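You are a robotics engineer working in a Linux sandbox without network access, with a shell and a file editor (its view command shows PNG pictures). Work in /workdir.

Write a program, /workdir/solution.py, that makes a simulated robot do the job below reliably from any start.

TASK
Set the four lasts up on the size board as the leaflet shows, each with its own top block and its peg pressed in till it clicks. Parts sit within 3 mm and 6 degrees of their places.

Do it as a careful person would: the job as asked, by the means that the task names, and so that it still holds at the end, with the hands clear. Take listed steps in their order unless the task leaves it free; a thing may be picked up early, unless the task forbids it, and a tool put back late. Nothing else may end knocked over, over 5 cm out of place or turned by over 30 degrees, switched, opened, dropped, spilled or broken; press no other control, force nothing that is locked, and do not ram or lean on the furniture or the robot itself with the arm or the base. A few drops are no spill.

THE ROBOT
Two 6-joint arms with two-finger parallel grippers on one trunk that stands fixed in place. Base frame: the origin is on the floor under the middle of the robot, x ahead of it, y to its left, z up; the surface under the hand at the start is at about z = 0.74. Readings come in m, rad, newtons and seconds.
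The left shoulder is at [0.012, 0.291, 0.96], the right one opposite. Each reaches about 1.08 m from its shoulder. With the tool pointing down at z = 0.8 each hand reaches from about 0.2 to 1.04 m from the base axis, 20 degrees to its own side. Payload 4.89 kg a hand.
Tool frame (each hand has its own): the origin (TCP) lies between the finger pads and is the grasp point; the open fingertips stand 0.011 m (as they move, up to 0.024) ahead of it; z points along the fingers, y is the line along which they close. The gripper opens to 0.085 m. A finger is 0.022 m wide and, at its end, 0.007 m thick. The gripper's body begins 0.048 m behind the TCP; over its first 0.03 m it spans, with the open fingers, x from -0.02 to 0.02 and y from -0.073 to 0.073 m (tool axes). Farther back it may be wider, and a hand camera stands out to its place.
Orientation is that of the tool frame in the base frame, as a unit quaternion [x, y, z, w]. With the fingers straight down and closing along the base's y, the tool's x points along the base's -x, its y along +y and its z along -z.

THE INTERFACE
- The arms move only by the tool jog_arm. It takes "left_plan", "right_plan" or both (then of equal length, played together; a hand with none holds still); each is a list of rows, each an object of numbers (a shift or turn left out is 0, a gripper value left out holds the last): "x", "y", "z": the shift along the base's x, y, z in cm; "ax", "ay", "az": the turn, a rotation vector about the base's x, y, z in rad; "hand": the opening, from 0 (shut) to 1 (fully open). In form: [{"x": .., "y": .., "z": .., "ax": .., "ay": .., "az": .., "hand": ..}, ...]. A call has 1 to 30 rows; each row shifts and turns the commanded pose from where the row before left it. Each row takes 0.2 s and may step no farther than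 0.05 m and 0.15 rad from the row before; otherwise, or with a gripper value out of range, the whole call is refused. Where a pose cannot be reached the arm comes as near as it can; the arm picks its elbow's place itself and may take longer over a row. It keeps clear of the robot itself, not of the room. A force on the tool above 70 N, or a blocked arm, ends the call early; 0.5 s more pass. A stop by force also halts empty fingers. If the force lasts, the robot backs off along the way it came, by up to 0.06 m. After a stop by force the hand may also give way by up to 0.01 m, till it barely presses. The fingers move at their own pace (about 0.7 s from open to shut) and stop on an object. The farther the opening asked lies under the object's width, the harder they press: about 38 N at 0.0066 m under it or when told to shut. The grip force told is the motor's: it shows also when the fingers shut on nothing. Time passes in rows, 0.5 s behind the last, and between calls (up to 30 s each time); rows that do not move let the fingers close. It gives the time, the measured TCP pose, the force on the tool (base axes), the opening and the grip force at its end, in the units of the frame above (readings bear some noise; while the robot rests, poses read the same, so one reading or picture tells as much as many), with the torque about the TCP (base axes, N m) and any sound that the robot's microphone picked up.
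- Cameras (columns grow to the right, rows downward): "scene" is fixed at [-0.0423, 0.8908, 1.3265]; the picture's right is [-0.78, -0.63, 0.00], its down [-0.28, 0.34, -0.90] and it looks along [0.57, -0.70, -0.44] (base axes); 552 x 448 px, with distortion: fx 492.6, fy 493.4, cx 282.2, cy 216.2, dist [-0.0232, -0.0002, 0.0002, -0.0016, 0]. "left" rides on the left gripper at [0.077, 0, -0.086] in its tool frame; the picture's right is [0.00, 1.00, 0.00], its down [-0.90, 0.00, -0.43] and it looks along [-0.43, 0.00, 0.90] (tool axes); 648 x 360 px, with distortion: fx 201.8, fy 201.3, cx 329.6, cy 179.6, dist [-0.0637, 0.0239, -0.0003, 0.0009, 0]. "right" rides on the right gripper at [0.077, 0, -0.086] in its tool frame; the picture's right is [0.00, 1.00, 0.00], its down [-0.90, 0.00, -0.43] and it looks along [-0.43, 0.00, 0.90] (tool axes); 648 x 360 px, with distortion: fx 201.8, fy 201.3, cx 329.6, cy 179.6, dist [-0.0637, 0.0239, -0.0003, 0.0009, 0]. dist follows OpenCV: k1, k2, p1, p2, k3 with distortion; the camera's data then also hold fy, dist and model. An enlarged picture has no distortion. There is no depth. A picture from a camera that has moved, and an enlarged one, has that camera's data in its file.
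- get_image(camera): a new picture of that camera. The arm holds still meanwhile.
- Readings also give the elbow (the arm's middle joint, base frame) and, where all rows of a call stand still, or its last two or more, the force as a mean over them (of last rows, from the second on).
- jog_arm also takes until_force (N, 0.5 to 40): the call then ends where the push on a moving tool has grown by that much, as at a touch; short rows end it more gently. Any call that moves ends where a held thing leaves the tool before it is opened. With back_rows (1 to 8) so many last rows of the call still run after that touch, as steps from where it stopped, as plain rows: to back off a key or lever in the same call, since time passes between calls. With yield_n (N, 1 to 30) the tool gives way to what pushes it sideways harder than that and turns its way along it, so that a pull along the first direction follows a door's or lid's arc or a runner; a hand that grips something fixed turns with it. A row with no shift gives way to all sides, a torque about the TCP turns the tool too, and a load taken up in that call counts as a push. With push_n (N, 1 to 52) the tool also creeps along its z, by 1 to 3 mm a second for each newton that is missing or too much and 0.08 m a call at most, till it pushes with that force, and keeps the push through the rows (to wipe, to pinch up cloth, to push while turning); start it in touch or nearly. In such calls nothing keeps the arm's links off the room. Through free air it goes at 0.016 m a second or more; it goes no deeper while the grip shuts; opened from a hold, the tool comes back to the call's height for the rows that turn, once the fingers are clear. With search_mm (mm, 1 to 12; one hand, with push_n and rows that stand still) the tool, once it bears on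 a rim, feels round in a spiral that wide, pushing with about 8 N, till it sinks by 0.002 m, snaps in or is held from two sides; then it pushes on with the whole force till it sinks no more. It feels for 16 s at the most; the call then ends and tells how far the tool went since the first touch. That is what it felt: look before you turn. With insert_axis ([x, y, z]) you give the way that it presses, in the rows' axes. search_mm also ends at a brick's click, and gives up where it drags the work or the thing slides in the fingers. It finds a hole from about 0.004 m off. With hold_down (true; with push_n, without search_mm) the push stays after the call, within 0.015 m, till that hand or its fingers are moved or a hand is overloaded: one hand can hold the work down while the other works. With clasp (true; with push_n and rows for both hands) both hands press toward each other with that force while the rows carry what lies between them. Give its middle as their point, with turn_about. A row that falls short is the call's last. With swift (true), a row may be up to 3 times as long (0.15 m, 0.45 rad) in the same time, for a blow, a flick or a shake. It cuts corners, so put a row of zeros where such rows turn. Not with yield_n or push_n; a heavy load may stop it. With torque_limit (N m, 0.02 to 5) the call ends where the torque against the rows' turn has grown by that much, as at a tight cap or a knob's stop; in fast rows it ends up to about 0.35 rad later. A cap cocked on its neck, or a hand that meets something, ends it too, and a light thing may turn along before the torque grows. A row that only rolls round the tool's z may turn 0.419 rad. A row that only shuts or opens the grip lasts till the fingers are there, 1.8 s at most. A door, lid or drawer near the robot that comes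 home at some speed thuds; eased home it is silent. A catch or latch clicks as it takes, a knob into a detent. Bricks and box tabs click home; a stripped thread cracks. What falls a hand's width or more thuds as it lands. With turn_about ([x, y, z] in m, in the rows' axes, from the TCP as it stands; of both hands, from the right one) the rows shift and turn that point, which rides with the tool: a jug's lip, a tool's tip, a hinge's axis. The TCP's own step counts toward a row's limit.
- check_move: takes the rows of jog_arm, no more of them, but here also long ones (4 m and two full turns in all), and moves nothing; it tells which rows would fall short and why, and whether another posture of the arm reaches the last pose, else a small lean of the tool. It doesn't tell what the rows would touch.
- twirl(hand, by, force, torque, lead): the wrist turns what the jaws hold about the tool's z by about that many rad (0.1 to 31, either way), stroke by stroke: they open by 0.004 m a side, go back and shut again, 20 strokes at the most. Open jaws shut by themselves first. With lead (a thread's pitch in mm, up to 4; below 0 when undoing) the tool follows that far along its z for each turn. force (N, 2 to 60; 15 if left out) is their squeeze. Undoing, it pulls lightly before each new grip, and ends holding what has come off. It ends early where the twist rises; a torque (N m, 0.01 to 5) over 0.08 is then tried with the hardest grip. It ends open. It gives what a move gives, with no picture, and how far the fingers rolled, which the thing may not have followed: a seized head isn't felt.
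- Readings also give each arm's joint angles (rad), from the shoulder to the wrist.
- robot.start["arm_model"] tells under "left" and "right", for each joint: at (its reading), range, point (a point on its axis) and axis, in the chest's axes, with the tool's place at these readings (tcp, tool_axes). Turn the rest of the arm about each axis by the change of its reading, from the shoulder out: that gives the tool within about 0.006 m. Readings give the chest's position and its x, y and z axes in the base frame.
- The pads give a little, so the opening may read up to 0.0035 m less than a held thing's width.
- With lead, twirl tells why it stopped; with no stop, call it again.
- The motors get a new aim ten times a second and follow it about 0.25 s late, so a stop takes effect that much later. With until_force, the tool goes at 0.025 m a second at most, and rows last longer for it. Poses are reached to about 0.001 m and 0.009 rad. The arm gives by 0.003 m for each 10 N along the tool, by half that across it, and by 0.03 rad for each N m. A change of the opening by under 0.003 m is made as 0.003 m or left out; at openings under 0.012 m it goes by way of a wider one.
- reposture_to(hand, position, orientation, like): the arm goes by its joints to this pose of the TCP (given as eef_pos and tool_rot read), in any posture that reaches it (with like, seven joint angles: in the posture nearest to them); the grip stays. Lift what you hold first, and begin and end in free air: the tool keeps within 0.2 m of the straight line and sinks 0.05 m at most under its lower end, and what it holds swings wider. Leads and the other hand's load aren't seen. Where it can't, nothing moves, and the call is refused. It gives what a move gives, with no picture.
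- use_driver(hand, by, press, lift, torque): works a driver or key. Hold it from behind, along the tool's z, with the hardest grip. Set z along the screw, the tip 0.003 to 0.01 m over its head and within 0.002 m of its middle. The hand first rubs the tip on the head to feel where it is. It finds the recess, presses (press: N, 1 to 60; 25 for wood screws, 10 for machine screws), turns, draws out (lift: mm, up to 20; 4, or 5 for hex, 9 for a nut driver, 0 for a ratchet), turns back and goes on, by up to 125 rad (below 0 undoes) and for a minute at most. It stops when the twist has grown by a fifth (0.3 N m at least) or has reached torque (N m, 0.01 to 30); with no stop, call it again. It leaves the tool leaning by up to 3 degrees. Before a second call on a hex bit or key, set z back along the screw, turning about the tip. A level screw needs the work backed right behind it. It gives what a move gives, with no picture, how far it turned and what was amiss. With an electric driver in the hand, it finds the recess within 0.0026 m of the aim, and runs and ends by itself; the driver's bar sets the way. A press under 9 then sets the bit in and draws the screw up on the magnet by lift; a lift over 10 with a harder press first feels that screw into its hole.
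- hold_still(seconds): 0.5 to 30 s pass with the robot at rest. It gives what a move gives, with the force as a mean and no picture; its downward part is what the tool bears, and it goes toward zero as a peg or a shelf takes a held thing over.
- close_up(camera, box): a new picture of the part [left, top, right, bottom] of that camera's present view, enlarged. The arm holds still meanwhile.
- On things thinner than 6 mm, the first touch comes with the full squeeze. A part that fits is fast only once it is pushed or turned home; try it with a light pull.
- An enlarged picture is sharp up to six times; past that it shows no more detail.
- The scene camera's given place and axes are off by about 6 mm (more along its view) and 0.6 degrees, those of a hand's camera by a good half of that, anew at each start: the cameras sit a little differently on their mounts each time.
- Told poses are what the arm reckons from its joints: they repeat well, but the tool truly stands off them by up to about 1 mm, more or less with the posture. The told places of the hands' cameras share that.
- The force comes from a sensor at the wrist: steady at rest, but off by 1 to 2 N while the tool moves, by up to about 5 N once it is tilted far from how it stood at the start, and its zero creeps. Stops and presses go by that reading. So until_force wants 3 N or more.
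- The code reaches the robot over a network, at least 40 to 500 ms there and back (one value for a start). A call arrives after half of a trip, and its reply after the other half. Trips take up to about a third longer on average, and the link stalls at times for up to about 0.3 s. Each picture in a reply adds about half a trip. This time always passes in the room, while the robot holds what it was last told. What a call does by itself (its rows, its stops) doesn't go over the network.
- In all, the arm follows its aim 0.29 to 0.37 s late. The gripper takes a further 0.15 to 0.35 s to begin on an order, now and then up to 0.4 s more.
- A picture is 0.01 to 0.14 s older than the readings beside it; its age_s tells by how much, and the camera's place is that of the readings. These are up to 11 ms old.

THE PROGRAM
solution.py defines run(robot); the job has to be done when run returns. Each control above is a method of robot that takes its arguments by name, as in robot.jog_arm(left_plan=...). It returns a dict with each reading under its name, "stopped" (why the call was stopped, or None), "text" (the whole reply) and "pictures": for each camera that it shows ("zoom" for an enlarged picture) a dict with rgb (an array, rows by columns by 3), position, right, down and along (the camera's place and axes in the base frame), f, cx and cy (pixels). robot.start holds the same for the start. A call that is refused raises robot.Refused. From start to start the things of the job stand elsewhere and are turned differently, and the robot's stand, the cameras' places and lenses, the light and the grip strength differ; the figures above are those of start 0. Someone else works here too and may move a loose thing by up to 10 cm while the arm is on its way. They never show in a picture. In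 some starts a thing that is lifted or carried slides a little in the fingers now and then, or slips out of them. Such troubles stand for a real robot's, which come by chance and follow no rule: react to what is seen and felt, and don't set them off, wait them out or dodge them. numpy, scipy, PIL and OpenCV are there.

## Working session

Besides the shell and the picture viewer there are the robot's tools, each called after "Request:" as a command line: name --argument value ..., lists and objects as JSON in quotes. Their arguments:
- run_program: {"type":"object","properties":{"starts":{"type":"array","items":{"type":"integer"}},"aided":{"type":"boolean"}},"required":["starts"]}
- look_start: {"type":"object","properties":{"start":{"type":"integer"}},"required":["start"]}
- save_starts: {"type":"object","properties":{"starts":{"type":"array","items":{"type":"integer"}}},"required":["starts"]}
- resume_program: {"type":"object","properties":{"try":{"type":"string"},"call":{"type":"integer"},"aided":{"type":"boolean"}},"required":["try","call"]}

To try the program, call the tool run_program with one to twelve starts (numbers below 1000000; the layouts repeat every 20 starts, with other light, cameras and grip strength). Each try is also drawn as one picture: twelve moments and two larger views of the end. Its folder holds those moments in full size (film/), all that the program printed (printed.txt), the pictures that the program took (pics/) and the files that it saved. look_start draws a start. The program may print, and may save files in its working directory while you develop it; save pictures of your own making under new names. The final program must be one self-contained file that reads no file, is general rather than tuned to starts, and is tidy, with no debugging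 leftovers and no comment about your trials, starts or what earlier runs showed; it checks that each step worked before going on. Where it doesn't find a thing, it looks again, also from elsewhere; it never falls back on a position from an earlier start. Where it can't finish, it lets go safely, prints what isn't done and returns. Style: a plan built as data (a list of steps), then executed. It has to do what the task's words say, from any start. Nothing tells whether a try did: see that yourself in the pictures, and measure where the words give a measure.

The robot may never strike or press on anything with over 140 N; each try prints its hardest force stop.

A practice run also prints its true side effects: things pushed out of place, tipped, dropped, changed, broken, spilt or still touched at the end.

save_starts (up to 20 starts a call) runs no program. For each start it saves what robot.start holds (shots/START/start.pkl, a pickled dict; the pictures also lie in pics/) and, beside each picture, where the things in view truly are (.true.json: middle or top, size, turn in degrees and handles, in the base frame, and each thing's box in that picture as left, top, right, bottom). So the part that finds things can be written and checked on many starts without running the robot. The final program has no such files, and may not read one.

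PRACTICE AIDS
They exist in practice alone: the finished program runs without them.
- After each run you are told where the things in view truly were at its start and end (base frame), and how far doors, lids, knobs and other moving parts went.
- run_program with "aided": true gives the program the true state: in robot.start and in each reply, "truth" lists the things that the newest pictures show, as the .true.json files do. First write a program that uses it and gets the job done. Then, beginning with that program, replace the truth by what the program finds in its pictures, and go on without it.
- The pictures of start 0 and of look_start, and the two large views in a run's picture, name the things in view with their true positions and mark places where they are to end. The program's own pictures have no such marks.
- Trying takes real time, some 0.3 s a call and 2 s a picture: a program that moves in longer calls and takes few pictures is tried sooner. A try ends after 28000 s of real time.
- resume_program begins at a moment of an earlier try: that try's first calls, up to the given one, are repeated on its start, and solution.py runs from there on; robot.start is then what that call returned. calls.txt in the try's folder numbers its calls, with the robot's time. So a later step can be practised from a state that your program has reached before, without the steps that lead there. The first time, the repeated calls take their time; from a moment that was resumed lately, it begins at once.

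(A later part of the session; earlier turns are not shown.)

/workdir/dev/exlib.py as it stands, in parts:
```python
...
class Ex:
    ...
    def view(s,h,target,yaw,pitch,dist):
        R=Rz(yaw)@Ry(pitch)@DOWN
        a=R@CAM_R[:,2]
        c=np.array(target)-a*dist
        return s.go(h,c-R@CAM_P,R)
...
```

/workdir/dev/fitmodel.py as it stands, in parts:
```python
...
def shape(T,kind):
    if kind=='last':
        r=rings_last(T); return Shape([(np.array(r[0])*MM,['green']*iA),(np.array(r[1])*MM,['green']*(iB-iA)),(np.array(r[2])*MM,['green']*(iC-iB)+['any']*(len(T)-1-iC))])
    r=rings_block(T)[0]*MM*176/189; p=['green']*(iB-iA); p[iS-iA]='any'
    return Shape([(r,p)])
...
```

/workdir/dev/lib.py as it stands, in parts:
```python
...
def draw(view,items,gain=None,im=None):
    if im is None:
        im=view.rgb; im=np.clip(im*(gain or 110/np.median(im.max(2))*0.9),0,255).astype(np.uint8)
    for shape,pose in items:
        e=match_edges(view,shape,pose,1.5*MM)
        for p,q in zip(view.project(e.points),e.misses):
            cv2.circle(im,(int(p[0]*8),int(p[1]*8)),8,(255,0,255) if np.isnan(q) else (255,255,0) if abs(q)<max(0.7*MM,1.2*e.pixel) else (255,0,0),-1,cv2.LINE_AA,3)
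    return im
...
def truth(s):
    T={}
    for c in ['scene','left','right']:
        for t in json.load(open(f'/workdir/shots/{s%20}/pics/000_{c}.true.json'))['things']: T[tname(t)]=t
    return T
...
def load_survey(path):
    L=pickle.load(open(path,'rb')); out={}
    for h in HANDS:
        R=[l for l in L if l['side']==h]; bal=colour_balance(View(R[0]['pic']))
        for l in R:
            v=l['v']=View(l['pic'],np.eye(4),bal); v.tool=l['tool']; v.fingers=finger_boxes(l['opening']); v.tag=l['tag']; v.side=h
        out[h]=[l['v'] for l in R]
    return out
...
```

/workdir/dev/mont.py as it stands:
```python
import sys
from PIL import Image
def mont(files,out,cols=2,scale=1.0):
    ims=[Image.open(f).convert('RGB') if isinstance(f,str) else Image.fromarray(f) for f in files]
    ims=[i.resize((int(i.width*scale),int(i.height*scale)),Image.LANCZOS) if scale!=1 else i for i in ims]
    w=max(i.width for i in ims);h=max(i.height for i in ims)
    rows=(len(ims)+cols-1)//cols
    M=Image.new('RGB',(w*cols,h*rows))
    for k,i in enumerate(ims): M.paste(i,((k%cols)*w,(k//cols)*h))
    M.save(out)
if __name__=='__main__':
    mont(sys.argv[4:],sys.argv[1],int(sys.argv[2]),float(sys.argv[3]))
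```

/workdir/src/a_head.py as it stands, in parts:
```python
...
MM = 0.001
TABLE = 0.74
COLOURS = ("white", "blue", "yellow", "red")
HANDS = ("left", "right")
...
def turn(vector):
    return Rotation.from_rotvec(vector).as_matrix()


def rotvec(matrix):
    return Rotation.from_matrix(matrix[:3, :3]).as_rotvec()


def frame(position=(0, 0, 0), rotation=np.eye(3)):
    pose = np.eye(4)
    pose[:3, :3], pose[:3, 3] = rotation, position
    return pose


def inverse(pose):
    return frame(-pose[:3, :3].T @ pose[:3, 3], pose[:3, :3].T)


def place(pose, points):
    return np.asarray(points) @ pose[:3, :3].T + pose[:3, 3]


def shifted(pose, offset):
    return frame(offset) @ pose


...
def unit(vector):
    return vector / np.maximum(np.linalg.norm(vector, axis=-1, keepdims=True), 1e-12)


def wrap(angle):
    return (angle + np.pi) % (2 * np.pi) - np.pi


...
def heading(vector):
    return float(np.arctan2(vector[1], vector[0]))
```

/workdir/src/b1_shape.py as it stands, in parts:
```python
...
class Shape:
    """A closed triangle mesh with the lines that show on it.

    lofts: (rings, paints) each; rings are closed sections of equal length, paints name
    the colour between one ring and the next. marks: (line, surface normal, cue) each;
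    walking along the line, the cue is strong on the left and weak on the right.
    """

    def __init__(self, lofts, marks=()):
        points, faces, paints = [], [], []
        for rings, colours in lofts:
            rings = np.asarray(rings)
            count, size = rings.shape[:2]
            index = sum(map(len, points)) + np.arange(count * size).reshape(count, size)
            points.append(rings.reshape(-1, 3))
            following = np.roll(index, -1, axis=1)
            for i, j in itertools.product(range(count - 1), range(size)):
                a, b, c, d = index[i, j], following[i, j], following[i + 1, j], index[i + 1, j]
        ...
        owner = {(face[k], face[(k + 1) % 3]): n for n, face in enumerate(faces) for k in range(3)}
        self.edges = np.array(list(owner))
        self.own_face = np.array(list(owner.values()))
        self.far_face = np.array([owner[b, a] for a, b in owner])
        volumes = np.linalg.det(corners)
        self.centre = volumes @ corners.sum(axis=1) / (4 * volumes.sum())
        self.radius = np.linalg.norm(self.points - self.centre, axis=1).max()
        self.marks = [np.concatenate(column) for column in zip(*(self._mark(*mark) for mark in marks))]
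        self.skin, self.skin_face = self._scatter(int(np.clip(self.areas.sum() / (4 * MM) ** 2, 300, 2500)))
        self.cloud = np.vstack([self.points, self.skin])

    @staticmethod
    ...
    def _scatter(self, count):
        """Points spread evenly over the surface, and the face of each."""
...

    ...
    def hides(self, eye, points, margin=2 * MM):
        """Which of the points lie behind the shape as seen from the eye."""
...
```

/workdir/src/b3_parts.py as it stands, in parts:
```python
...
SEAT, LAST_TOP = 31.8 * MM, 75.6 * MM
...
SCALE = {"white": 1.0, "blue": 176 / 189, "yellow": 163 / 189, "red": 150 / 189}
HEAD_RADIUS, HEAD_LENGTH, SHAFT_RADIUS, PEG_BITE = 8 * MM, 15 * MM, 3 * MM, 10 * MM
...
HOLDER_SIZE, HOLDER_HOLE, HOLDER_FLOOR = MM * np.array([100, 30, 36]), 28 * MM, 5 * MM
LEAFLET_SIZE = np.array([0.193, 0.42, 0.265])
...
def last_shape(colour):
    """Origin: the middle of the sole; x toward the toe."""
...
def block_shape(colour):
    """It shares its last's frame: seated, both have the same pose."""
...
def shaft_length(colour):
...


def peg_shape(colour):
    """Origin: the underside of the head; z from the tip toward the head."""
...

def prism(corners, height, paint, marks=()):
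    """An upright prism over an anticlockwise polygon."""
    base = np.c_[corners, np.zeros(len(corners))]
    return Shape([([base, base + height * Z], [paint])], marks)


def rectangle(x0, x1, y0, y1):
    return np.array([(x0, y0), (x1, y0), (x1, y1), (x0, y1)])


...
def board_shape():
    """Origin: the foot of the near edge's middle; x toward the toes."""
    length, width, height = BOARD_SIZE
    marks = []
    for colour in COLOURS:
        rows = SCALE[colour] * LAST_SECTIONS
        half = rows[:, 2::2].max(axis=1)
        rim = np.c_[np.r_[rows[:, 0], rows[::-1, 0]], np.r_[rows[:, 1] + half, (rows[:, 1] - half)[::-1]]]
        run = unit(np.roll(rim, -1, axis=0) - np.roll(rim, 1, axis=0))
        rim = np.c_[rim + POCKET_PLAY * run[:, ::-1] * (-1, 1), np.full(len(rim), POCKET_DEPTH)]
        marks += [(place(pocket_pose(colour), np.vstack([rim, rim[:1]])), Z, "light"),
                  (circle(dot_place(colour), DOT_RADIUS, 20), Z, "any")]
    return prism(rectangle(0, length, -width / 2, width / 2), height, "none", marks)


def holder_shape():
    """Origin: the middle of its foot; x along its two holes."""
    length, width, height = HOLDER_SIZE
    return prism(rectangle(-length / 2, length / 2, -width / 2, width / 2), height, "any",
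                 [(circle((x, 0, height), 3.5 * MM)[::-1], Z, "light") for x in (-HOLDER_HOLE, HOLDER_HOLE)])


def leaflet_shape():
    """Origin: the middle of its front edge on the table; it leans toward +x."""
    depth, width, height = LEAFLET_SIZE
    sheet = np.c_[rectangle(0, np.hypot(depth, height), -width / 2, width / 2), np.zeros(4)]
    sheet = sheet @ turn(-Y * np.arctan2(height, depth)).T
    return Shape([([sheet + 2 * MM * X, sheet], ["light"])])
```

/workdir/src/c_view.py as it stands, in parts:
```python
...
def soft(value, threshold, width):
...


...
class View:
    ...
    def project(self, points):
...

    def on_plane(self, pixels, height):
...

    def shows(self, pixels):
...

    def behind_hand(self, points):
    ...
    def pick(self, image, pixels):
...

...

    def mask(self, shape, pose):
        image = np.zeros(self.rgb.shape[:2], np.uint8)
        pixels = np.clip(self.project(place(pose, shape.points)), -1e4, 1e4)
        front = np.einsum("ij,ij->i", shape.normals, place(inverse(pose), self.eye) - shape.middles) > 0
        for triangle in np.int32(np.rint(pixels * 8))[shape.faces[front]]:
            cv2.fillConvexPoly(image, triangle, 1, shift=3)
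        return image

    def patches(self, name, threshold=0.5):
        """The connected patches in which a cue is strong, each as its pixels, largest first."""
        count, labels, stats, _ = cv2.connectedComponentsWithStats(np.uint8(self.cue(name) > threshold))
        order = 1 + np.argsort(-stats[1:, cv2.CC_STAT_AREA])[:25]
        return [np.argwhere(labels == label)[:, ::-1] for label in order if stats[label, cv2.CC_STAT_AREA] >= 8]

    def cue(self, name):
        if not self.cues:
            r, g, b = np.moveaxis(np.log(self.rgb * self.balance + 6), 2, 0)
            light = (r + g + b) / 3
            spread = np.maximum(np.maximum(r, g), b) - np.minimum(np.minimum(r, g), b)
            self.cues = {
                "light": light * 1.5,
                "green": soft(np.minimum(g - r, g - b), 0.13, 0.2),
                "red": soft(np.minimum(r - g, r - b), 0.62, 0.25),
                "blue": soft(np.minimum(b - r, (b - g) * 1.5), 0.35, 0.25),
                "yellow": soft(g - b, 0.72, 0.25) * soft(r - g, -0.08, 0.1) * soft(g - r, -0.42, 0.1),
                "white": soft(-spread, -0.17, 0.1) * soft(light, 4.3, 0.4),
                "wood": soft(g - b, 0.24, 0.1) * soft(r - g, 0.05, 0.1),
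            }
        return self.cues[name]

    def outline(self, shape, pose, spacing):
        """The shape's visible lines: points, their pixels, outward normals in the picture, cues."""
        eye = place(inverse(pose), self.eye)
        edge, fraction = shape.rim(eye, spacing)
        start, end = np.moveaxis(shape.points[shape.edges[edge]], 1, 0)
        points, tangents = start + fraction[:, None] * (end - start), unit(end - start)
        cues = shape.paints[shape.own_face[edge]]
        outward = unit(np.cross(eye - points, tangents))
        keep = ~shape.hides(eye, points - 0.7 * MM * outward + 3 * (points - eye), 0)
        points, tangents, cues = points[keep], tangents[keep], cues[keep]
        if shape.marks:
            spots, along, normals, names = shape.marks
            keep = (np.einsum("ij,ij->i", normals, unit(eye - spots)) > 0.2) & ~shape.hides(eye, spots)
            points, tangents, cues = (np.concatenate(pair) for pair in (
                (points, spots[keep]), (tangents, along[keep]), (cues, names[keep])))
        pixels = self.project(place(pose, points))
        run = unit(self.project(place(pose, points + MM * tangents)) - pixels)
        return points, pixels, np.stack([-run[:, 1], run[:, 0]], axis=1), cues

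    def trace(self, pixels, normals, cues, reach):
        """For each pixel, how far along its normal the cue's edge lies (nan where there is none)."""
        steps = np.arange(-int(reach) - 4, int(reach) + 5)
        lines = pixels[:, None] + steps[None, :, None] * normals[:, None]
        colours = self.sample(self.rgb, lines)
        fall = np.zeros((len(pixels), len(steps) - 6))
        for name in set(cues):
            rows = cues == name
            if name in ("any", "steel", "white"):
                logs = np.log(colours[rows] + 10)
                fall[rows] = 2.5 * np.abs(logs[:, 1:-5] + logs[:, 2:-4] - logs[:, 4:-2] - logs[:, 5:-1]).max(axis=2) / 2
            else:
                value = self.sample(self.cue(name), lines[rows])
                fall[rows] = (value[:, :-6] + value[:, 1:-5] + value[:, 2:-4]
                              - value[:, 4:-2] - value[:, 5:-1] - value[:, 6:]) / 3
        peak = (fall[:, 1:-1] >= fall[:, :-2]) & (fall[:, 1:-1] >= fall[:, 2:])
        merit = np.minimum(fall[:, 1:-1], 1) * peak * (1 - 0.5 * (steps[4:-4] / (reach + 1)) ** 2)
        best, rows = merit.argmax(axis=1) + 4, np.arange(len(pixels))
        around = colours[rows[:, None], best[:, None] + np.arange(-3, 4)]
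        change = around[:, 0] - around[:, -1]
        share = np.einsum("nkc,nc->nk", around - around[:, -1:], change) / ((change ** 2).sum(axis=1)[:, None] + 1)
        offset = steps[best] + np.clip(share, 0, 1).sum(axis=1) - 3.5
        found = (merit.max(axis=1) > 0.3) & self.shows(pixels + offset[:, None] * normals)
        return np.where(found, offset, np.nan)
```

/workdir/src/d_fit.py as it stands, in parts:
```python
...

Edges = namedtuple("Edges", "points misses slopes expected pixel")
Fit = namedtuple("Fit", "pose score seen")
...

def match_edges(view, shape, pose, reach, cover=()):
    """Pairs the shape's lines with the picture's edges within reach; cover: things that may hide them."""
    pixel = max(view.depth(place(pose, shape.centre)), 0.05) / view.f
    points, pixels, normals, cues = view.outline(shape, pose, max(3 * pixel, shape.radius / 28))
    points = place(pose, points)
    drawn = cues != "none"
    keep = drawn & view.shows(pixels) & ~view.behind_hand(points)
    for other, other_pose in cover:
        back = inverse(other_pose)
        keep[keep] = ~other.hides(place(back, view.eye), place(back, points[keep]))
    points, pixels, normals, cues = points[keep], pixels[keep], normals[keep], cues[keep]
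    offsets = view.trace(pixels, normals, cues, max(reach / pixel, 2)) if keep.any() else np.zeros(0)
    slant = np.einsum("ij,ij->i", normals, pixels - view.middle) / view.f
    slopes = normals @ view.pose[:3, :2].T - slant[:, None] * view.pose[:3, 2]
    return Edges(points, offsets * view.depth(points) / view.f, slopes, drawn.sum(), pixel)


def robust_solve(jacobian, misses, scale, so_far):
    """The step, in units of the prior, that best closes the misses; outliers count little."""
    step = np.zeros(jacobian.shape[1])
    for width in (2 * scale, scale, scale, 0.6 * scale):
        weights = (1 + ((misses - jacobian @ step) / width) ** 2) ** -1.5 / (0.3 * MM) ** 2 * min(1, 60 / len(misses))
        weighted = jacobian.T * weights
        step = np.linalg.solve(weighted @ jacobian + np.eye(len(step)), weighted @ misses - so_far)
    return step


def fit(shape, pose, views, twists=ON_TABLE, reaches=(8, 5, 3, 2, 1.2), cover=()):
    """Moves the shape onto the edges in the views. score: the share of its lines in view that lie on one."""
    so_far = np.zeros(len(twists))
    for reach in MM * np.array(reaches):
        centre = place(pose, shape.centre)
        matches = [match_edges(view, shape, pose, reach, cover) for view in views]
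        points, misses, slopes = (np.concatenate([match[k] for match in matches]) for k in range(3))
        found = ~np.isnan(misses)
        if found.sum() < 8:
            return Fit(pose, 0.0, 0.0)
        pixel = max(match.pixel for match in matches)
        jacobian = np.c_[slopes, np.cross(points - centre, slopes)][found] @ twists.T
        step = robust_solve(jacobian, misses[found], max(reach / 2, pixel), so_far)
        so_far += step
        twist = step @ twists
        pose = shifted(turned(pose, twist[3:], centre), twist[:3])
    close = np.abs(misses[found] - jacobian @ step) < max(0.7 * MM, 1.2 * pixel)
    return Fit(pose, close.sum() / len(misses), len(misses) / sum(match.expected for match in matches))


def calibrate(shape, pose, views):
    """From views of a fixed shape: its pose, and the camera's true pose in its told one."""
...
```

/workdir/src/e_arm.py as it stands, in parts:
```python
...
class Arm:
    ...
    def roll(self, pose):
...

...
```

Request:
run_program --starts '[31,32,33,34,35,36,37,38,39]' --aided true

```text
start 31: the program ran to its end; ended at 73 s after 39 calls; force stops 0; side effects: none; picture: runs/011_start31/film.png
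truly, at the start (base frame, m): red-toed last middle [0.464, -0.224, 0.77], turned -146.0 degrees; red-striped top block middle [0.891, 0.43, 0.758], turned -9.0 degrees; yellow-toed last middle [0.607, 0.332, 0.773], turned 162.0 degrees; yellow-striped top block middle [0.607, -0.377, 0.759], turned 121.0 degrees; blue-toed last middle [0.876, -0.216, 0.775], turned -32.0 degrees; blue-striped top block middle [0.884, 0.514, 0.761], turned -39.0 degrees; white-toed last middle [0.684, 0.446, 0.778], turned -1.0 degrees; white-striped top block middle [0.862, -0.359, 0.762], turned 19.0 degrees; locking peg middle [0.74, 0.619, 0.746], turned 31.0 degrees; locking peg middle [0.582, -0.26, 0.746], turned -177.0 degrees; locking peg middle [0.689, -0.343, 0.778], turned -90.0 degrees; locking peg middle [0.745, 0.523, 0.78], turned -90.0 degrees; last leaflet middle [0.926, 0.106, 0.873], turned -91.0 degrees
truly, at the end (base frame, m): red-toed last middle [0.464, -0.224, 0.77], turned -146.0 degrees; red-striped top block middle [0.891, 0.43, 0.758], turned -9.0 degrees; yellow-toed last middle [0.607, 0.332, 0.773], turned 162.0 degrees; yellow-striped top block middle [0.607, -0.377, 0.759], turned 121.0 degrees; blue-toed last middle [0.876, -0.216, 0.775], turned -32.0 degrees; blue-striped top block middle [0.884, 0.514, 0.761], turned -39.0 degrees; white-toed last middle [0.684, 0.446, 0.778], turned -1.0 degrees; white-striped top block middle [0.862, -0.359, 0.762], turned 19.0 degrees; locking peg middle [0.74, 0.619, 0.746], turned 31.0 degrees; locking peg middle [0.582, -0.26, 0.746], turned -177.0 degrees; locking peg middle [0.689, -0.343, 0.778], turned -90.0 degrees; locking peg middle [0.745, 0.523, 0.78], turned -90.0 degrees
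seed 0.99 1.00 1.00 [0.5635 0.0912] [-3.3 -2.2 -4.7]
seed 1.00 1.00 1.00 [0.564 0.09 ] [ 0.3 -5.4 -4. ]

start 32: the program ran to its end; ended at 70 s after 39 calls; force stops 0; side effects: none; picture: runs/011_start32/film.png
truly, at the start (base frame, m): red-toed last middle [0.448, -0.351, 0.77], turned -84.0 degrees; red-striped top block middle [0.628, 0.398, 0.758], turned -96.0 degrees; yellow-toed last middle [0.588, 0.275, 0.773], turned 1.0 degrees; yellow-striped top block middle [0.642, -0.194, 0.759], turned -153.0 degrees; blue-toed last middle [0.488, -0.2, 0.775], turned 173.0 degrees; blue-striped top block middle [0.891, 0.299, 0.761], turned 1.0 degrees; white-toed last middle [0.383, 0.394, 0.778], turned 122.0 degrees; white-striped top block middle [0.825, -0.345, 0.762], turned -44.0 degrees; locking peg middle [0.61, 0.512, 0.746], turned -104.0 degrees; locking peg middle [0.75, -0.438, 0.746], turned -80.0 degrees; locking peg middle [0.589, -0.393, 0.778], turned -90.0 degrees; locking peg middle [0.645, 0.473, 0.78], turned -90.0 degrees; last leaflet middle [0.844, 0.038, 0.873], turned -92.0 degrees
truly, at the end (base frame, m): red-toed last middle [0.448, -0.351, 0.77], turned -84.0 degrees; red-striped top block middle [0.628, 0.398, 0.758], turned -96.0 degrees; yellow-toed last middle [0.588, 0.275, 0.773], turned 1.0 degrees; yellow-striped top block middle [0.642, -0.194, 0.759], turned -153.0 degrees; blue-toed last middle [0.488, -0.2, 0.775], turned 173.0 degrees; blue-striped top block middle [0.891, 0.299, 0.761], turned 1.0 degrees; white-toed last middle [0.383, 0.394, 0.778], turned 122.0 degrees; white-striped top block middle [0.825, -0.345, 0.762], turned -44.0 degrees; locking peg middle [0.61,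 0.512, 0.746], turned -104.0 degrees; locking peg middle [0.75, -0.438, 0.746], turned -80.0 degrees; locking peg middle [0.589, -0.393, 0.778], turned -90.0 degrees; locking peg middle [0.645, 0.473, 0.78], turned -90.0 degrees
seed 1.00 1.00 1.00 [0.4638 0.0402] [1.4 0.5 5. ]
seed 1.00 1.00 1.00 [0.4641 0.0404] [ 0.9 -0.8 -4.1]

start 33: the program ran to its end; ended at 68 s after 39 calls; force stops 0; side effects: none; picture: runs/011_start33/film.png
truly, at the start (base frame, m): red-toed last middle [0.469, -0.311, 0.77], turned 26.0 degrees; red-striped top block middle [0.829, 0.588, 0.758], turned -169.0 degrees; yellow-toed last middle [0.686, 0.327, 0.773], turned -2.0 degrees; yellow-striped top block middle [0.952, -0.239, 0.759], turned 62.0 degrees; blue-toed last middle [0.667, -0.162, 0.775], turned -16.0 degrees; blue-striped top block middle [0.826, 0.039, 0.761], turned -80.0 degrees; white-toed last middle [0.587, 0.445, 0.778], turned -8.0 degrees; white-striped top block middle [0.82, -0.196, 0.762], turned -115.0 degrees; locking peg middle [0.816, 0.511, 0.746], turned 110.0 degrees; locking peg middle [0.814, -0.282, 0.746], turned 158.0 degrees; locking peg middle [0.689, -0.343, 0.778], turned -90.0 degrees; locking peg middle [0.745, 0.523, 0.78], turned -90.0 degrees
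truly, at the end (base frame, m): red-toed last middle [0.469, -0.311, 0.77], turned 26.0 degrees; red-striped top block middle [0.829, 0.588, 0.758], turned -169.0 degrees; yellow-toed last middle [0.686, 0.327, 0.773], turned -2.0 degrees; yellow-striped top block middle [0.952, -0.239, 0.759], turned 62.0 degrees; blue-toed last middle [0.667, -0.162, 0.775], turned -16.0 degrees; blue-striped top block middle [0.826, 0.039, 0.761], turned -80.0 degrees; white-toed last middle [0.587, 0.445, 0.778], turned -8.0 degrees; white-striped top block middle [0.82, -0.196, 0.762], turned -115.0 degrees; locking peg middle [0.816, 0.511, 0.746], turned 110.0 degrees; locking peg middle [0.814, -0.282, 0.746], turned 158.0 degrees; locking peg middle [0.689, -0.343, 0.778], turned -90.0 degrees; locking peg middle [0.745, 0.523, 0.78], turned -90.0 degrees
seed 1.00 1.00 1.00 [0.5644 0.0913] [1.7 3.2 3.8]
seed 1.00 1.00 1.00 [0.564  0.0903] [ 1.3 -2.9 -2.7]

start 34: the program ran to its end; ended at 75 s after 39 calls; force stops 0; side effects: none; picture: runs/011_start34/film.png
truly, at the start (base frame, m): red-toed last middle [0.531, -0.367, 0.77], turned 3.0 degrees; red-striped top block middle [0.71, 0.533, 0.758], turned 113.0 degrees; yellow-toed last middle [0.583, 0.227, 0.773], turned 17.0 degrees; yellow-striped top block middle [0.497, -0.503, 0.759], turned 141.0 degrees; blue-toed last middle [0.507, -0.265, 0.775], turned 171.0 degrees; blue-striped top block middle [0.824, 0.408, 0.761], turned -41.0 degrees; white-toed last middle [0.542, 0.35, 0.778], turned -5.0 degrees; white-striped top block middle [0.835, -0.269, 0.762], turned -30.0 degrees; locking peg middle [0.551, 0.443, 0.746], turned -2.0 degrees; locking peg middle [0.793,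 -0.49, 0.746], turned 27.0 degrees; locking peg middle [0.589, -0.443, 0.778], turned -90.0 degrees; locking peg middle [0.645, 0.423, 0.78], turned -90.0 degrees; last leaflet middle [0.851, 0.007, 0.873], turned -82.0 degrees
truly, at the end (base frame, m): red-toed last middle [0.531, -0.367, 0.77], turned 3.0 degrees; red-striped top block middle [0.71, 0.533, 0.758], turned 113.0 degrees; yellow-toed last middle [0.583, 0.227, 0.773], turned 17.0 degrees; yellow-striped top block middle [0.497, -0.503, 0.759], turned 141.0 degrees; blue-toed last middle [0.507, -0.265, 0.775], turned 171.0 degrees; blue-striped top block middle [0.824, 0.408, 0.761], turned -41.0 degrees; white-toed last middle [0.542, 0.35, 0.778], turned -5.0 degrees; white-striped top block middle [0.835, -0.269, 0.762], turned -30.0 degrees; locking peg middle [0.551, 0.443, 0.746], turned -2.0 degrees; locking peg middle [0.793, -0.49, 0.746], turned 27.0 degrees; locking peg middle [0.589, -0.443, 0.778], turned -90.0 degrees; locking peg middle [0.645, 0.423, 0.78], turned -90.0 degrees
seed 1.00 1.00 1.00 [ 0.4643 -0.0095] [ 1.3  0.8 -2.5]
seed 1.00 1.00 1.00 [ 0.4641 -0.0098] [-2.3  0.9  2. ]

start 35: the program ran to its end; ended at 69 s after 39 calls; force stops 0; side effects: none; picture: runs/011_start35/film.png
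truly, at the start (base frame, m): red-toed last middle [0.558, -0.325, 0.77], turned -10.0 degrees; red-striped top block middle [0.666, 0.269, 0.758], turned 137.0 degrees; yellow-toed last middle [0.749, 0.566, 0.773], turned 15.0 degrees; yellow-striped top block middle [0.749, -0.331, 0.759], turned 12.0 degrees; blue-toed last middle [0.736, -0.201, 0.775], turned 7.0 degrees; blue-striped top block middle [0.768, 0.292, 0.761], turned -177.0 degrees; white-toed last middle [0.512, 0.308, 0.778], turned -153.0 degrees; white-striped top block middle [0.807, -0.486, 0.762], turned -154.0 degrees; locking peg middle [0.849, 0.301, 0.746], turned -25.0 degrees; locking peg middle [0.602, -0.48, 0.746], turned -143.0 degrees; locking peg middle [0.689, -0.393, 0.778], turned -90.0 degrees; locking peg middle [0.745, 0.473, 0.78], turned -90.0 degrees; last leaflet middle [0.977, 0.07, 0.873], turned -91.0 degrees
truly, at the end (base frame, m): red-toed last middle [0.558, -0.325, 0.77], turned -10.0 degrees; red-striped top block middle [0.666, 0.269, 0.758], turned 137.0 degrees; yellow-toed last middle [0.749, 0.566, 0.773], turned 15.0 degrees; yellow-striped top block middle [0.749, -0.331, 0.759], turned 12.0 degrees; blue-toed last middle [0.736, -0.201, 0.775], turned 7.0 degrees; blue-striped top block middle [0.768, 0.292, 0.761], turned -177.0 degrees; white-toed last middle [0.512, 0.308, 0.778], turned -153.0 degrees; white-striped top block middle [0.807, -0.486, 0.762], turned -154.0 degrees; locking peg middle [0.849, 0.301, 0.746], turned -25.0 degrees; locking peg middle [0.602, -0.48, 0.746], turned -143.0 degrees; locking peg middle [0.689, -0.393, 0.778], turned -90.0 degrees; locking peg middle [0.745, 0.473, 0.78], turned -90.0 degrees
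seed 1.00 1.00 1.00 [0.5642 0.0406] [-3.2  0.4  1.3]
seed 1.00 1.00 1.00 [0.5649 0.0405] [-1.   0.9  3.3]

start 36: the program ran to its end; ended at 82 s after 39 calls; force stops 0; side effects: none; picture: runs/011_start36/film.png
truly, at the start (base frame, m): red-toed last middle [0.59, -0.535, 0.77], turned -144.0 degrees; red-striped top block middle [0.89, 0.342, 0.758], turned 128.0 degrees; yellow-toed last middle [0.585, 0.234, 0.773], turned 2.0 degrees; yellow-striped top block middle [0.909, -0.393, 0.759], turned -57.0 degrees; blue-toed last middle [0.407, -0.238, 0.775], turned -164.0 degrees; blue-striped top block middle [0.795, 0.434, 0.761], turned 8.0 degrees; white-toed last middle [0.646, 0.339, 0.778], turned -7.0 degrees; white-striped top block middle [0.846, -0.306, 0.762], turned 4.0 degrees; locking peg middle [0.76, 0.199, 0.746], turned -94.0 degrees; locking peg middle [0.653, -0.385, 0.746], turned -78.0 degrees; locking peg middle [0.639, -0.443, 0.778], turned -90.0 degrees; locking peg middle [0.695, 0.423, 0.78], turned -90.0 degrees; last leaflet middle [0.922, -0.003, 0.873], turned -92.0 degrees
truly, at the end (base frame, m): red-toed last middle [0.59, -0.535, 0.77], turned -144.0 degrees; red-striped top block middle [0.89, 0.342, 0.758], turned 128.0 degrees; yellow-toed last middle [0.585, 0.234, 0.773], turned 2.0 degrees; yellow-striped top block middle [0.909, -0.393, 0.759], turned -57.0 degrees; blue-toed last middle [0.407, -0.238, 0.775], turned -164.0 degrees; blue-striped top block middle [0.795, 0.434, 0.761], turned 8.0 degrees; white-toed last middle [0.646, 0.339, 0.778], turned -7.0 degrees; white-striped top block middle [0.846, -0.306, 0.762], turned 4.0 degrees; locking peg middle [0.76, 0.199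, 0.746], turned -94.0 degrees; locking peg middle [0.653, -0.385, 0.746], turned -78.0 degrees; locking peg middle [0.639, -0.443, 0.778], turned -90.0 degrees; locking peg middle [0.695, 0.423, 0.78], turned -90.0 degrees
seed 1.00 1.00 1.00 [ 0.514  -0.0083] [-1.1 -0.9  2.5]
seed 0.99 1.00 1.00 [ 0.5141 -0.0099] [-0.6 -2.5 -3.4]

start 37: the program ran to its end; ended at 70 s after 39 calls; force stops 0; side effects: none; picture: runs/011_start37/film.png
truly, at the start (base frame, m): red-toed last middle [0.504, -0.352, 0.77], turned 2.0 degrees; red-striped top block middle [0.595, 0.27, 0.758], turned 162.0 degrees; yellow-toed last middle [0.452, 0.298, 0.773], turned -110.0 degrees; yellow-striped top block middle [0.663, -0.346, 0.759], turned -161.0 degrees; blue-toed last middle [0.534, -0.252, 0.775], turned -178.0 degrees; blue-striped top block middle [0.844, 0.268, 0.761], turned -93.0 degrees; white-toed last middle [0.816, 0.4, 0.778], turned 1.0 degrees; white-striped top block middle [0.772, -0.338, 0.762], turned 108.0 degrees; locking peg middle [0.699, 0.269, 0.746], turned -104.0 degrees; locking peg middle [0.708, -0.453, 0.746], turned -33.0 degrees; locking peg middle [0.589, -0.443, 0.778], turned -90.0 degrees; locking peg middle [0.645, 0.423, 0.78], turned -90.0 degrees; last leaflet middle [0.853, -0.01, 0.873], turned -96.0 degrees
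truly, at the end (base frame, m): red-toed last middle [0.504, -0.352, 0.77], turned 2.0 degrees; red-striped top block middle [0.595, 0.27, 0.758], turned 162.0 degrees; yellow-toed last middle [0.452, 0.298, 0.773], turned -110.0 degrees; yellow-striped top block middle [0.663, -0.346, 0.759], turned -161.0 degrees; blue-toed last middle [0.534, -0.252, 0.775], turned -178.0 degrees; blue-striped top block middle [0.844, 0.268, 0.761], turned -93.0 degrees; white-toed last middle [0.816, 0.4, 0.778], turned 1.0 degrees; white-striped top block middle [0.772, -0.338, 0.762], turned 108.0 degrees; locking peg middle [0.699, 0.269, 0.746], turned -104.0 degrees; locking peg middle [0.708, -0.453, 0.746], turned -33.0 degrees; locking peg middle [0.589, -0.443, 0.778], turned -90.0 degrees; locking peg middle [0.645, 0.423, 0.78], turned -90.0 degrees
seed 1.00 1.00 1.00 [ 0.4632 -0.0101] [-0.3  0.4  1.6]
seed 1.00 1.00 1.00 [ 0.4637 -0.0096] [-2.3 -0.7 -0.6]

start 38: the program ran to its end; ended at 68 s after 39 calls; force stops 0; side effects: none; picture: runs/011_start38/film.png
truly, at the start (base frame, m): red-toed last middle [0.485, -0.201, 0.77], turned -3.0 degrees; red-striped top block middle [0.728, 0.202, 0.758], turned 109.0 degrees; yellow-toed last middle [0.523, 0.289, 0.773], turned 175.0 degrees; yellow-striped top block middle [0.7, -0.257, 0.759], turned 125.0 degrees; blue-toed last middle [0.578, -0.492, 0.775], turned -156.0 degrees; blue-striped top block middle [0.692, 0.292, 0.761], turned -109.0 degrees; white-toed last middle [0.468, 0.465, 0.778], turned 120.0 degrees; white-striped top block middle [0.837, -0.282, 0.762], turned -54.0 degrees; locking peg middle [0.819, 0.425, 0.746], turned -134.0 degrees; locking peg middle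 [0.46, -0.354, 0.746], turned -152.0 degrees; locking peg middle [0.589, -0.393, 0.778], turned -90.0 degrees; locking peg middle [0.645, 0.473, 0.78], turned -90.0 degrees; last leaflet middle [0.875, 0.056, 0.873], turned -89.0 degrees
truly, at the end (base frame, m): red-toed last middle [0.485, -0.201, 0.77], turned -3.0 degrees; red-striped top block middle [0.728, 0.202, 0.758], turned 109.0 degrees; yellow-toed last middle [0.523, 0.289, 0.773], turned 175.0 degrees; yellow-striped top block middle [0.7, -0.257, 0.759], turned 125.0 degrees; blue-toed last middle [0.578, -0.492, 0.775], turned -156.0 degrees; blue-striped top block middle [0.692, 0.292, 0.761], turned -109.0 degrees; white-toed last middle [0.468, 0.465, 0.778], turned 120.0 degrees; white-striped top block middle [0.837, -0.282, 0.762], turned -54.0 degrees; locking peg middle [0.819, 0.425, 0.746], turned -134.0 degrees; locking peg middle [0.46, -0.354, 0.746], turned -152.0 degrees; locking peg middle [0.589, -0.393, 0.778], turned -90.0 degrees; locking peg middle [0.645, 0.473, 0.78], turned -90.0 degrees
seed 1.00 1.00 1.00 [0.4631 0.0411] [-0.6 -0.7 -2.9]
seed 1.00 1.00 1.00 [0.4645 0.0393] [-0.6  2.9  3.1]

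start 39: the program ran to its end; ended at 82 s after 39 calls; force stops 0; side effects: none; picture: runs/011_start39/film.png
truly, at the start (base frame, m): red-toed last middle [0.82, -0.554, 0.77], turned -41.0 degrees; red-striped top block middle [0.735, 0.302, 0.758], turned 125.0 degrees; yellow-toed last middle [0.702, 0.194, 0.773], turned 8.0 degrees; yellow-striped top block middle [0.742, -0.4, 0.759], turned 115.0 degrees; blue-toed last middle [0.677, -0.288, 0.775], turned -18.0 degrees; blue-striped top block middle [0.516, 0.243, 0.761], turned 175.0 degrees; white-toed last middle [0.649, 0.465, 0.778], turned -19.0 degrees; white-striped top block middle [0.9, -0.329, 0.762], turned -57.0 degrees; locking peg middle [0.827, 0.241, 0.746], turned 3.0 degrees; locking peg middle [0.509, -0.377, 0.746], turned -40.0 degrees; locking peg middle [0.639, -0.493, 0.778], turned -90.0 degrees; locking peg middle [0.695, 0.373, 0.78], turned -90.0 degrees; last leaflet middle [0.926, -0.06, 0.873], turned -90.0 degrees
truly, at the end (base frame, m): red-toed last middle [0.82, -0.554, 0.77], turned -41.0 degrees; red-striped top block middle [0.735, 0.302, 0.758], turned 125.0 degrees; yellow-toed last middle [0.702, 0.194, 0.773], turned 8.0 degrees; yellow-striped top block middle [0.742, -0.4, 0.759], turned 115.0 degrees; blue-toed last middle [0.677, -0.288, 0.775], turned -18.0 degrees; blue-striped top block middle [0.516, 0.243, 0.761], turned 175.0 degrees; white-toed last middle [0.649, 0.465, 0.778], turned -19.0 degrees; white-striped top block middle [0.9, -0.329, 0.762], turned -57.0 degrees; locking peg middle [0.827, 0.241, 0.746], turned 3.0 degrees; locking peg middle [0.509, -0.377, 0.746], turned -40.0 degrees; locking peg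 middle [0.639, -0.493, 0.778], turned -90.0 degrees; locking peg middle [0.695, 0.373, 0.78], turned -90.0 degrees
seed 1.00 1.00 1.00 [ 0.5141 -0.0599] [ 1.4  1.1 -2. ]
seed 0.86 1.00 1.00 [ 0.5138 -0.0585] [ 1.1  3.2 -4.9]
```

```bash
cd /workdir && python3 - <<'EOF'
p='/workdir/src/c_view.py'; s=open(p).read()
s=s.replace('''                "white": soft(-spread, -0.17, 0.1) * soft(light, 4.3, 0.4),
''','''                "white": soft(-spread, -0.15, 0.1) * soft(light, 4.6, 0.3),
                "steel": soft(-spread, -0.19, 0.1),
''')
s=s.replace('if name in ("any", "steel", "white"):','if name in ("any", "steel", "white", "wood"):')
s=s.replace('''        keep = ~shape.hides(eye, points - 0.7 * MM * outward + 3 * (points - eye), 0)
''','''        keep = shape.rimmed & ~shape.hides(eye, points - 0.7 * MM * outward + 3 * (points - eye), 0)
''')
a=s.index('    def mask(self'); b=s.index('    def patches(')
s=s[:a]+s[b:]
s=s.replace('''    def patches(self, name, threshold=0.5):
        """The connected patches in which a cue is strong, each as its pixels, largest first."""
        count, labels, stats, _ = cv2.connectedComponentsWithStats(np.uint8(self.cue(name) > threshold))
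        order = 1 + np.argsort(-stats[1:, cv2.CC_STAT_AREA])[:25]
        return [np.argwhere(labels == label)[:, ::-1] for label in order if stats[label, cv2.CC_STAT_AREA] >= 8]
''','''    def patches(self, name):
        """The connected patches in which a cue is strong: the middle and the number of pixels of each."""
        _, _, stats, middles = cv2.connectedComponentsWithStats(np.uint8(self.cue(name) > 0.5))
        return [patch for patch in zip(middles[1:], stats[1:, cv2.CC_STAT_AREA]) if patch[1] >= 12]
''')
open(p,'w').write(s)
p='/workdir/src/b1_shape.py'; s=open(p).read()
s=s.replace('def __init__(self, lofts, marks=()):\n','def __init__(self, lofts, marks=(), rimmed=True):\n        self.rimmed = rimmed\n')
s=s.replace('''weak on the right.
    """''','''weak on the right.
    rimmed: whether the silhouette counts among its lines.
    """''')
s=s.replace('''        self.skin, self.skin_face = self._scatter(int(np.clip(self.areas.sum() / (4 * MM) ** 2, 300, 2500)))
        self.cloud = np.vstack([self.points, self.skin])
''','''        self.skin, self.skin_face = self._scatter(600)
''')
open(p,'w').write(s)
p='/workdir/src/b3_parts.py'; s=open(p).read()
s=s.replace('''def prism(corners, height, paint, marks=()):
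    """An upright prism over an anticlockwise polygon."""
    base = np.c_[corners, np.zeros(len(corners))]
    return Shape([([base, base + height * Z], [paint])], marks)


def rectangle(x0, x1, y0, y1):
    return np.array([(x0, y0), (x1, y0), (x1, y1), (x0, y1)])
''','''def rectangle(x0, x1, y0, y1):
    return np.array([(x0, y0, 0), (x1, y0, 0), (x1, y1, 0), (x0, y1, 0)])
''')
s=s.replace('''    return prism(rectangle(0, length, -width / 2, width / 2), height, "none", marks)''','''    foot = rectangle(0, length, -width / 2, width / 2)
    return Shape([([foot, foot + height * Z], ["wood"])], marks, rimmed=False)''')
s=s.replace('''    return prism(rectangle(-length / 2, length / 2, -width / 2, width / 2), height, "any",
''','''    foot = rectangle(-length / 2, length / 2, -width / 2, width / 2)
    return Shape([([foot, foot + height * Z], ["wood"])],
''')
a=s.index('def leaflet_shape')
s=s[:a]+'''def leaflet_shape():
    """The wedge under the sheet. Origin: the middle of its front edge; it leans toward +x."""
    depth, width, height = LEAFLET_SIZE
    rings = [rectangle(part * depth, depth + MM, -width / 2, width / 2) + part * height * Z
             for part in np.linspace(0, 1, 25)]
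    return Shape([(rings, 24 * ["white"])])
'''
open(p,'w').write(s)
p='/workdir/src/d_fit.py'; s=open(p).read()
a=s.index('def match_edges'); b=s.index('def robust_solve')
s=s[:a]+'''def in_sight(view, points, cover):
    """Which of the points the view shows; cover: things that may stand in the way."""
    seen = view.shows(view.project(points)) & ~view.behind_hand(points)
    for thing in cover:
        back = inverse(thing.pose)
        eye, local = place(back, view.eye), place(back, points)
        near = seen & (np.linalg.norm(np.cross(unit(local - eye), thing.shape.centre - eye), axis=1) < thing.shape.radius)
        if near.any():
            seen[near] = ~thing.shape.hides(eye, local[near])
    return seen


def match_edges(view, shape, pose, reach, cover=()):
    """Pairs the shape's lines with the picture's edges within reach."""
    pixel = max(view.depth(place(pose, shape.centre)), 0.05) / view.f
    points, pixels, normals, cues = view.outline(shape, pose, max(3 * pixel, shape.radius / 28))
    points = place(pose, points)
    keep = in_sight(view, points, cover)
    points, pixels, normals, cues = points[keep], pixels[keep], normals[keep], cues[keep]
    offsets = view.trace(pixels, normals, cues, max(reach / pixel, 2)) if keep.any() else np.zeros(0)
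    slant = np.einsum("ij,ij->i", normals, pixels - view.middle) / view.f
    slopes = normals @ view.pose[:3, :2].T - slant[:, None] * view.pose[:3, 2]
    return Edges(points, offsets * view.depth(points) / view.f, slopes, keep.mean() if len(keep) else 0, pixel)


'''+s[b:]
s=s.replace('"points misses slopes expected pixel"','"points misses slopes seen pixel"')
s=s.replace('len(misses) / sum(match.expected for match in matches))','sum(match.seen for match in matches))')
s=s.replace('''score: the share of its lines in view that lie on one."""''','''

    score: the share of its lines in sight that lie on one; seen: how many whole outlines' worth were in sight.
    """''').replace('in the views. \n','in the views.\n')
s+='''

def guesses(view, shape, paint, rest, cover=()):
    """Likely poses of a shape at rest, from the patches of one of its paints: (likeness, pose) each."""
    skin, paints = place(rest, shape.skin), shape.paints[shape.skin_face]
    normals = shape.normals[shape.skin_face] @ rest[:3, :3].T
    painted, spins = paints == paint, turn(np.outer(np.linspace(0, 2 * np.pi, 72, endpoint=False), Z))
    skins, normals = skin @ spins.transpose(0, 2, 1), normals @ spins.transpose(0, 2, 1)
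    found = []
    for middle, count in view.patches(paint):
        spot = view.on_plane(middle, skin[painted, 2].mean())
        ray = view.eye - spot
        areas = np.maximum(normals @ unit(ray), 0) * shape.areas.sum() / len(skin)
        patch_area = areas[:, painted].sum(axis=1) + 1e-9
        ratio = count * (view.depth(spot) / view.f) ** 2 * view.depth(spot) / np.linalg.norm(ray) / patch_area
        if not np.any((ratio > 0.25) & (ratio < 2)) or not in_sight(view, spot[None], cover)[0]:
            continue
        centres = np.einsum("yn,ynd->yd", areas[:, painted], skins[:, painted]) / patch_area[:, None]
        origins = spot - centres + ray * ((centres[:, 2] - spot[2]) / ray[2])[:, None]
        pixels = view.project(skins + origins[:, None])
        likeness = np.ones(len(spins))
        for name in set(paints):
            agree = np.where(view.shows(pixels), view.pick(view.cue(name), pixels), 0.4)
            likeness *= ((agree * areas)[:, paints == name].sum(axis=1) + 1e-6) / (areas[:, paints == name].sum(axis=1) + 2e-6)
        peaks = np.flatnonzero((likeness >= np.roll(likeness, 1)) & (likeness > np.roll(likeness, -1)))
        found += [(likeness[k], frame(origins[k], spins[k]) @ rest) for k in peaks[np.argsort(-likeness[peaks])][:4]]
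    return found
'''
open(p,'w').write(s)
EOF
cat >> dev/lib.py <<'EOF'
def board_seed(v,B):
    G=sorted(guesses(v,B,'wood',frame(TABLE*Z)),key=lambda g:-g[0])[:4]
    return max([fit(B,p,[v],reaches=(25,15,10,6,4,3)) for _,p in G],key=lambda f:f.score)
class Th:
    def __init__(s,name,shape,paint,rests): s.name,s.shape,s.paint,s.rests,s.pose=name,shape,paint,rests,None
def all_things():
    up=frame(TABLE*Z); T=[Th('leaflet',leaflet_shape(),'white',[up])]
    T+=[Th(c+' last',last_shape(c),c,[up]) for c in COLOURS]
    T+=[Th('holder',holder_shape(),'wood',[up]) for _ in 'ab']
    T+=[Th(c+' block',block_shape(c),c,[frame((TABLE-SCALE[c]*SEAT)*Z)]) for c in COLOURS]
    for c in COLOURS:
        L=shaft_length(c); sh=peg_shape(c); R=turn(Y*(np.pi/2-np.arctan2(HEAD_RADIUS-SHAFT_RADIUS,L-3.5*MM)))
        T.append(Th(c+' peg',sh,c,[frame((TABLE+HOLDER_FLOOR+L)*Z),frame((TABLE-(sh.points@R.T)[:,2].min())*Z,R)]))
    return T
def true_err(t,pose,tr):
    P=t.shape.points; mid=place(pose,(P.min(0)+P.max(0))/2); d=np.linalg.norm(mid-tr['centre'])*1000
    if 'peg' in t.name: return d,0
    return d,np.degrees(wrap(heading(pose[:3,0])-np.radians(tr['yaw']+(90 if t.name=='leaflet' else 0))))
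EOF
cat > dev/det.py <<'EOF'
exec(open('dev/lib.py').read())
import re
B=board_shape()
for p in sorted(glob.glob('runs/0[01][0189]_*/log.pkl'),key=lambda p:p[14:16]):
    n=int(p[14:16]); 
    if len(sys.argv)>1 and str(n) not in sys.argv[1:]: continue
    t0=time.time(); S=load_survey(p); TR=truth(n); o=[]
    for h in HANDS:
        f=board_seed(S[h][0],B); f,m=calibrate(B,f.pose,[v for v in S[h] if v.tag=='cal'])
        for v in S[h]: v.pose=v.told@m
        if f.score<0.95: o.append('BOARD %.2f'%f.score)
    V=[v for h in HANDS for v in S[h] if v.tag in('survey','leaflet')]; known=[]; t1=time.time()
    for t in all_things():
        G=sorted([g for v in V for r in t.rests for g in guesses(v,t.shape,t.paint,r,known)],key=lambda g:-g[0]); F=[]; tried=[]
        for like,pose in G:
            if len(F)>=10: break
            if any(np.abs(place(pose,t.shape.points)-place(q,t.shape.points)).max()<t.shape.radius/4 for q in tried): continue
            tried.append(pose); vs=[v for v in V if v.shows(v.project(place(pose,t.shape.points))).mean()>0.3 and v.depth(pose[:3,3])>0]
            if not vs: continue
            r=t.shape.radius/MM
            f=fit(t.shape,pose,vs,reaches=np.geomspace(r/6,2,5),cover=known); F.append((f,like))
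        if not F: o.append(t.name+' NONE'); continue
        f,like=max(F,key=lambda f:f[0].score); t.pose=f.pose; known.append(t)
        same=lambda q: np.linalg.norm(place(q,t.shape.centre)-place(f.pose,t.shape.centre))<0.004 and ('peg' in t.name or 'hold' in t.name or abs(rotvec(q@inverse(f.pose))[2])<0.1)
        rival=max([g.score for g,_ in F if not same(g.pose)],default=0)
        e=true_err(t,f.pose,TR[t.name]) if t.name in TR else (0,0)
        o.append('%s %d/%d'%(t.name[0]+t.name.split()[-1][0].upper(),f.score*100,rival*100)+(' ERR%.0f,%.0f'%e if e[0]>2.5 or abs(e[1])>2 else '')+(' seen%.1f'%f.seen if f.seen<0.8 else ''))
    print(n,'%.1fs'%(time.time()-t1),' '.join(o),flush=True)
EOF
python3 dev/det.py 20 21 22 23
```

```text
20 6.1s lL 30/29 ERR515,-178 wL 96/13 bL 91/13 yL 91/15 rL 95/13 hH 88/71 hH 71/29 wB 92/39 bB 96/30 yB 93/31 rB 86/29 wP 43/40 ERR621,0 bP 95/43 yP 83/43 rP 94/39
21 5.4s lL 27/25 ERR159,134 wL 90/13 bL 94/10 yL 85/15 rL 90/17 hH 74/74 hH 74/39 wB 80/33 bB 82/25 yB 83/27 rB 94/55 wP 64/41 bP 93/32 yP 91/20 rP 95/44
22 5.7s lL 37/24 ERR160,-89 wL 93/15 bL 82/13 yL 93/21 rL 80/13 hH 67/65 hH 65/32 wB 82/29 bB 88/34 yB 93/24 rB 78/13 wP 92/31 bP 95/40 yP 78/32 rP 91/61
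23 5.9s BOARD 0.15 BOARD 0.10 lL 22/18 ERR213,-152 wL 88/14 bL 36/10 ERR6,-1 yL 82/9 rL 45/14 hH 63/43 hH 43/34 wB 44/33 ERR6,-1 bB 96/27 ERR3,-0 yB 40/34 ERR8,1 rB 72/36 wP 0/0 ERR777,0 seen0.0 bP 26/25 ERR421,0 yP 43/33 ERR485,0 rP 82/42
```

```bash
cd /workdir && python3 - <<'EOF'
p='/workdir/src/d_fit.py'; s=open(p).read()
s=s[:s.index('def guesses')]+'''def guesses(view, shape, paint, rest, cover=()):
    """Likely poses of a shape at rest, from the patches of one of its paints: (likeness, pose) each."""
    spins = frame(), *(frame(rotation=turn(angle * Z)) for angle in np.radians(np.arange(5, 360, 5)))
    poses = np.array(spins) @ rest
    skins, normals = (np.einsum("yij,nj->yni", poses[:, :3, :3], vectors)
                      for vectors in (shape.skin, shape.normals[shape.skin_face]))
    skins += poses[:, None, :3, 3]
    paints = shape.paints[shape.skin_face]
    height = skins[0, paints == paint, 2].mean()

    def footprint(origins, name):
        """Where the skin points of one paint fall in the picture, and how many pixels each covers."""
        points = skins[:, paints == name] + origins[:, None]
        facing = np.maximum(np.einsum("ynd,ynd->yn", normals[:, paints == name], view.eye - points), 1e-6)
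        return view.project(points), facing * view.f ** 2 / np.abs(view.depth(points)) ** 3 * shape.areas.sum() / len(paints)

    found = []
    for middle, count in view.patches(paint):
        spot = view.on_plane(middle, height)
        origins = (spot - skins[:, paints == paint].mean(axis=1)) * (1, 1, 0)
        pixels, areas = footprint(origins, paint)
        if not areas.sum(axis=1).min() / 4 < count < 2 * areas.sum(axis=1).max() or not in_sight(view, spot[None], cover)[0]:
            continue
        for _ in range(2):
            origins += spot - view.on_plane(np.einsum("yn,ynd->yd", areas, pixels) / areas.sum(axis=1)[:, None], height)
            pixels, areas = footprint(origins, paint)
        likeness = np.ones(len(poses))
        for name in set(paints):
            pixels, areas = footprint(origins, name)
            covered = (np.where(view.shows(pixels), view.pick(view.cue(name), pixels), 0.4) * areas).sum(axis=1)
            likeness *= covered / (areas.sum(axis=1) + (name == paint) * np.maximum(count - covered, 0))
        peaks = np.flatnonzero((likeness >= np.roll(likeness, 1)) & (likeness > np.roll(likeness, -1)))
        found += [(likeness[k], shifted(poses[k], origins[k])) for k in peaks[np.argsort(-likeness[peaks])][:4]]
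    return found
'''
open(p,'w').write(s)
p='/workdir/dev/det.py'; s=open(p).read()
s+='''    if len(sys.argv)==2: mont([draw(v,[(t.shape,t.pose) for t in known if v.depth(t.pose[:3,3])>0]) for v in V],'pics/a.png',3)
'''
open(p,'w').write(s)
EOF
python3 dev/det.py 20 21 22 23; python3 dev/det.py 20
```

```text
20 9.8s lL 26/17 ERR84,67 wL 96/11 bL 91/10 yL 91/13 rL 95/14 hH 88/65 hH 65/18 wB 92/39 bB 96/25 yB 93/31 rB 86/29 wP 32/22 ERR602,0 bP 91/25 yP 83/41 rP 94/39
21 7.2s lL 24/22 ERR188,-129 wL 89/13 bL 94/18 yL 85/17 rL 90/11 hH 74/74 hH 74/31 wB 80/33 bB 82/25 yB 83/32 rB 94/37 wP 66/32 bP 93/36 yP 91/22 rP 95/42
22 8.1s lL 28/21 ERR198,-118 wL 93/15 bL 82/16 yL 93/21 rL 80/15 hH 67/66 hH 66/32 wB 82/29 bB 88/29 yB 93/19 rB 78/26 wP 90/48 bP 95/43 yP 78/30 rP 92/52
23 9.3s BOARD 0.00 lL 19/17 ERR301,89 wL 65/15 bL 83/11 yL 68/8 ERR3,1 rL 70/26 hH 83/49 hH 43/29 wB 91/35 bB 49/21 ERR6,3 yB 96/31 rB 43/28 ERR3,1 wP 49/0 ERR6,0 bP 93/33 yP 77/35 rP 52/39 ERR3,0
20 9.6s lL 26/17 ERR84,67 wL 96/11 bL 91/10 yL 91/13 rL 95/14 hH 88/65 hH 65/18 wB 92/39 bB 96/25 yB 93/31 rB 86/29 wP 32/22 ERR602,0 bP 91/25 yP 83/41 rP 94/39
```

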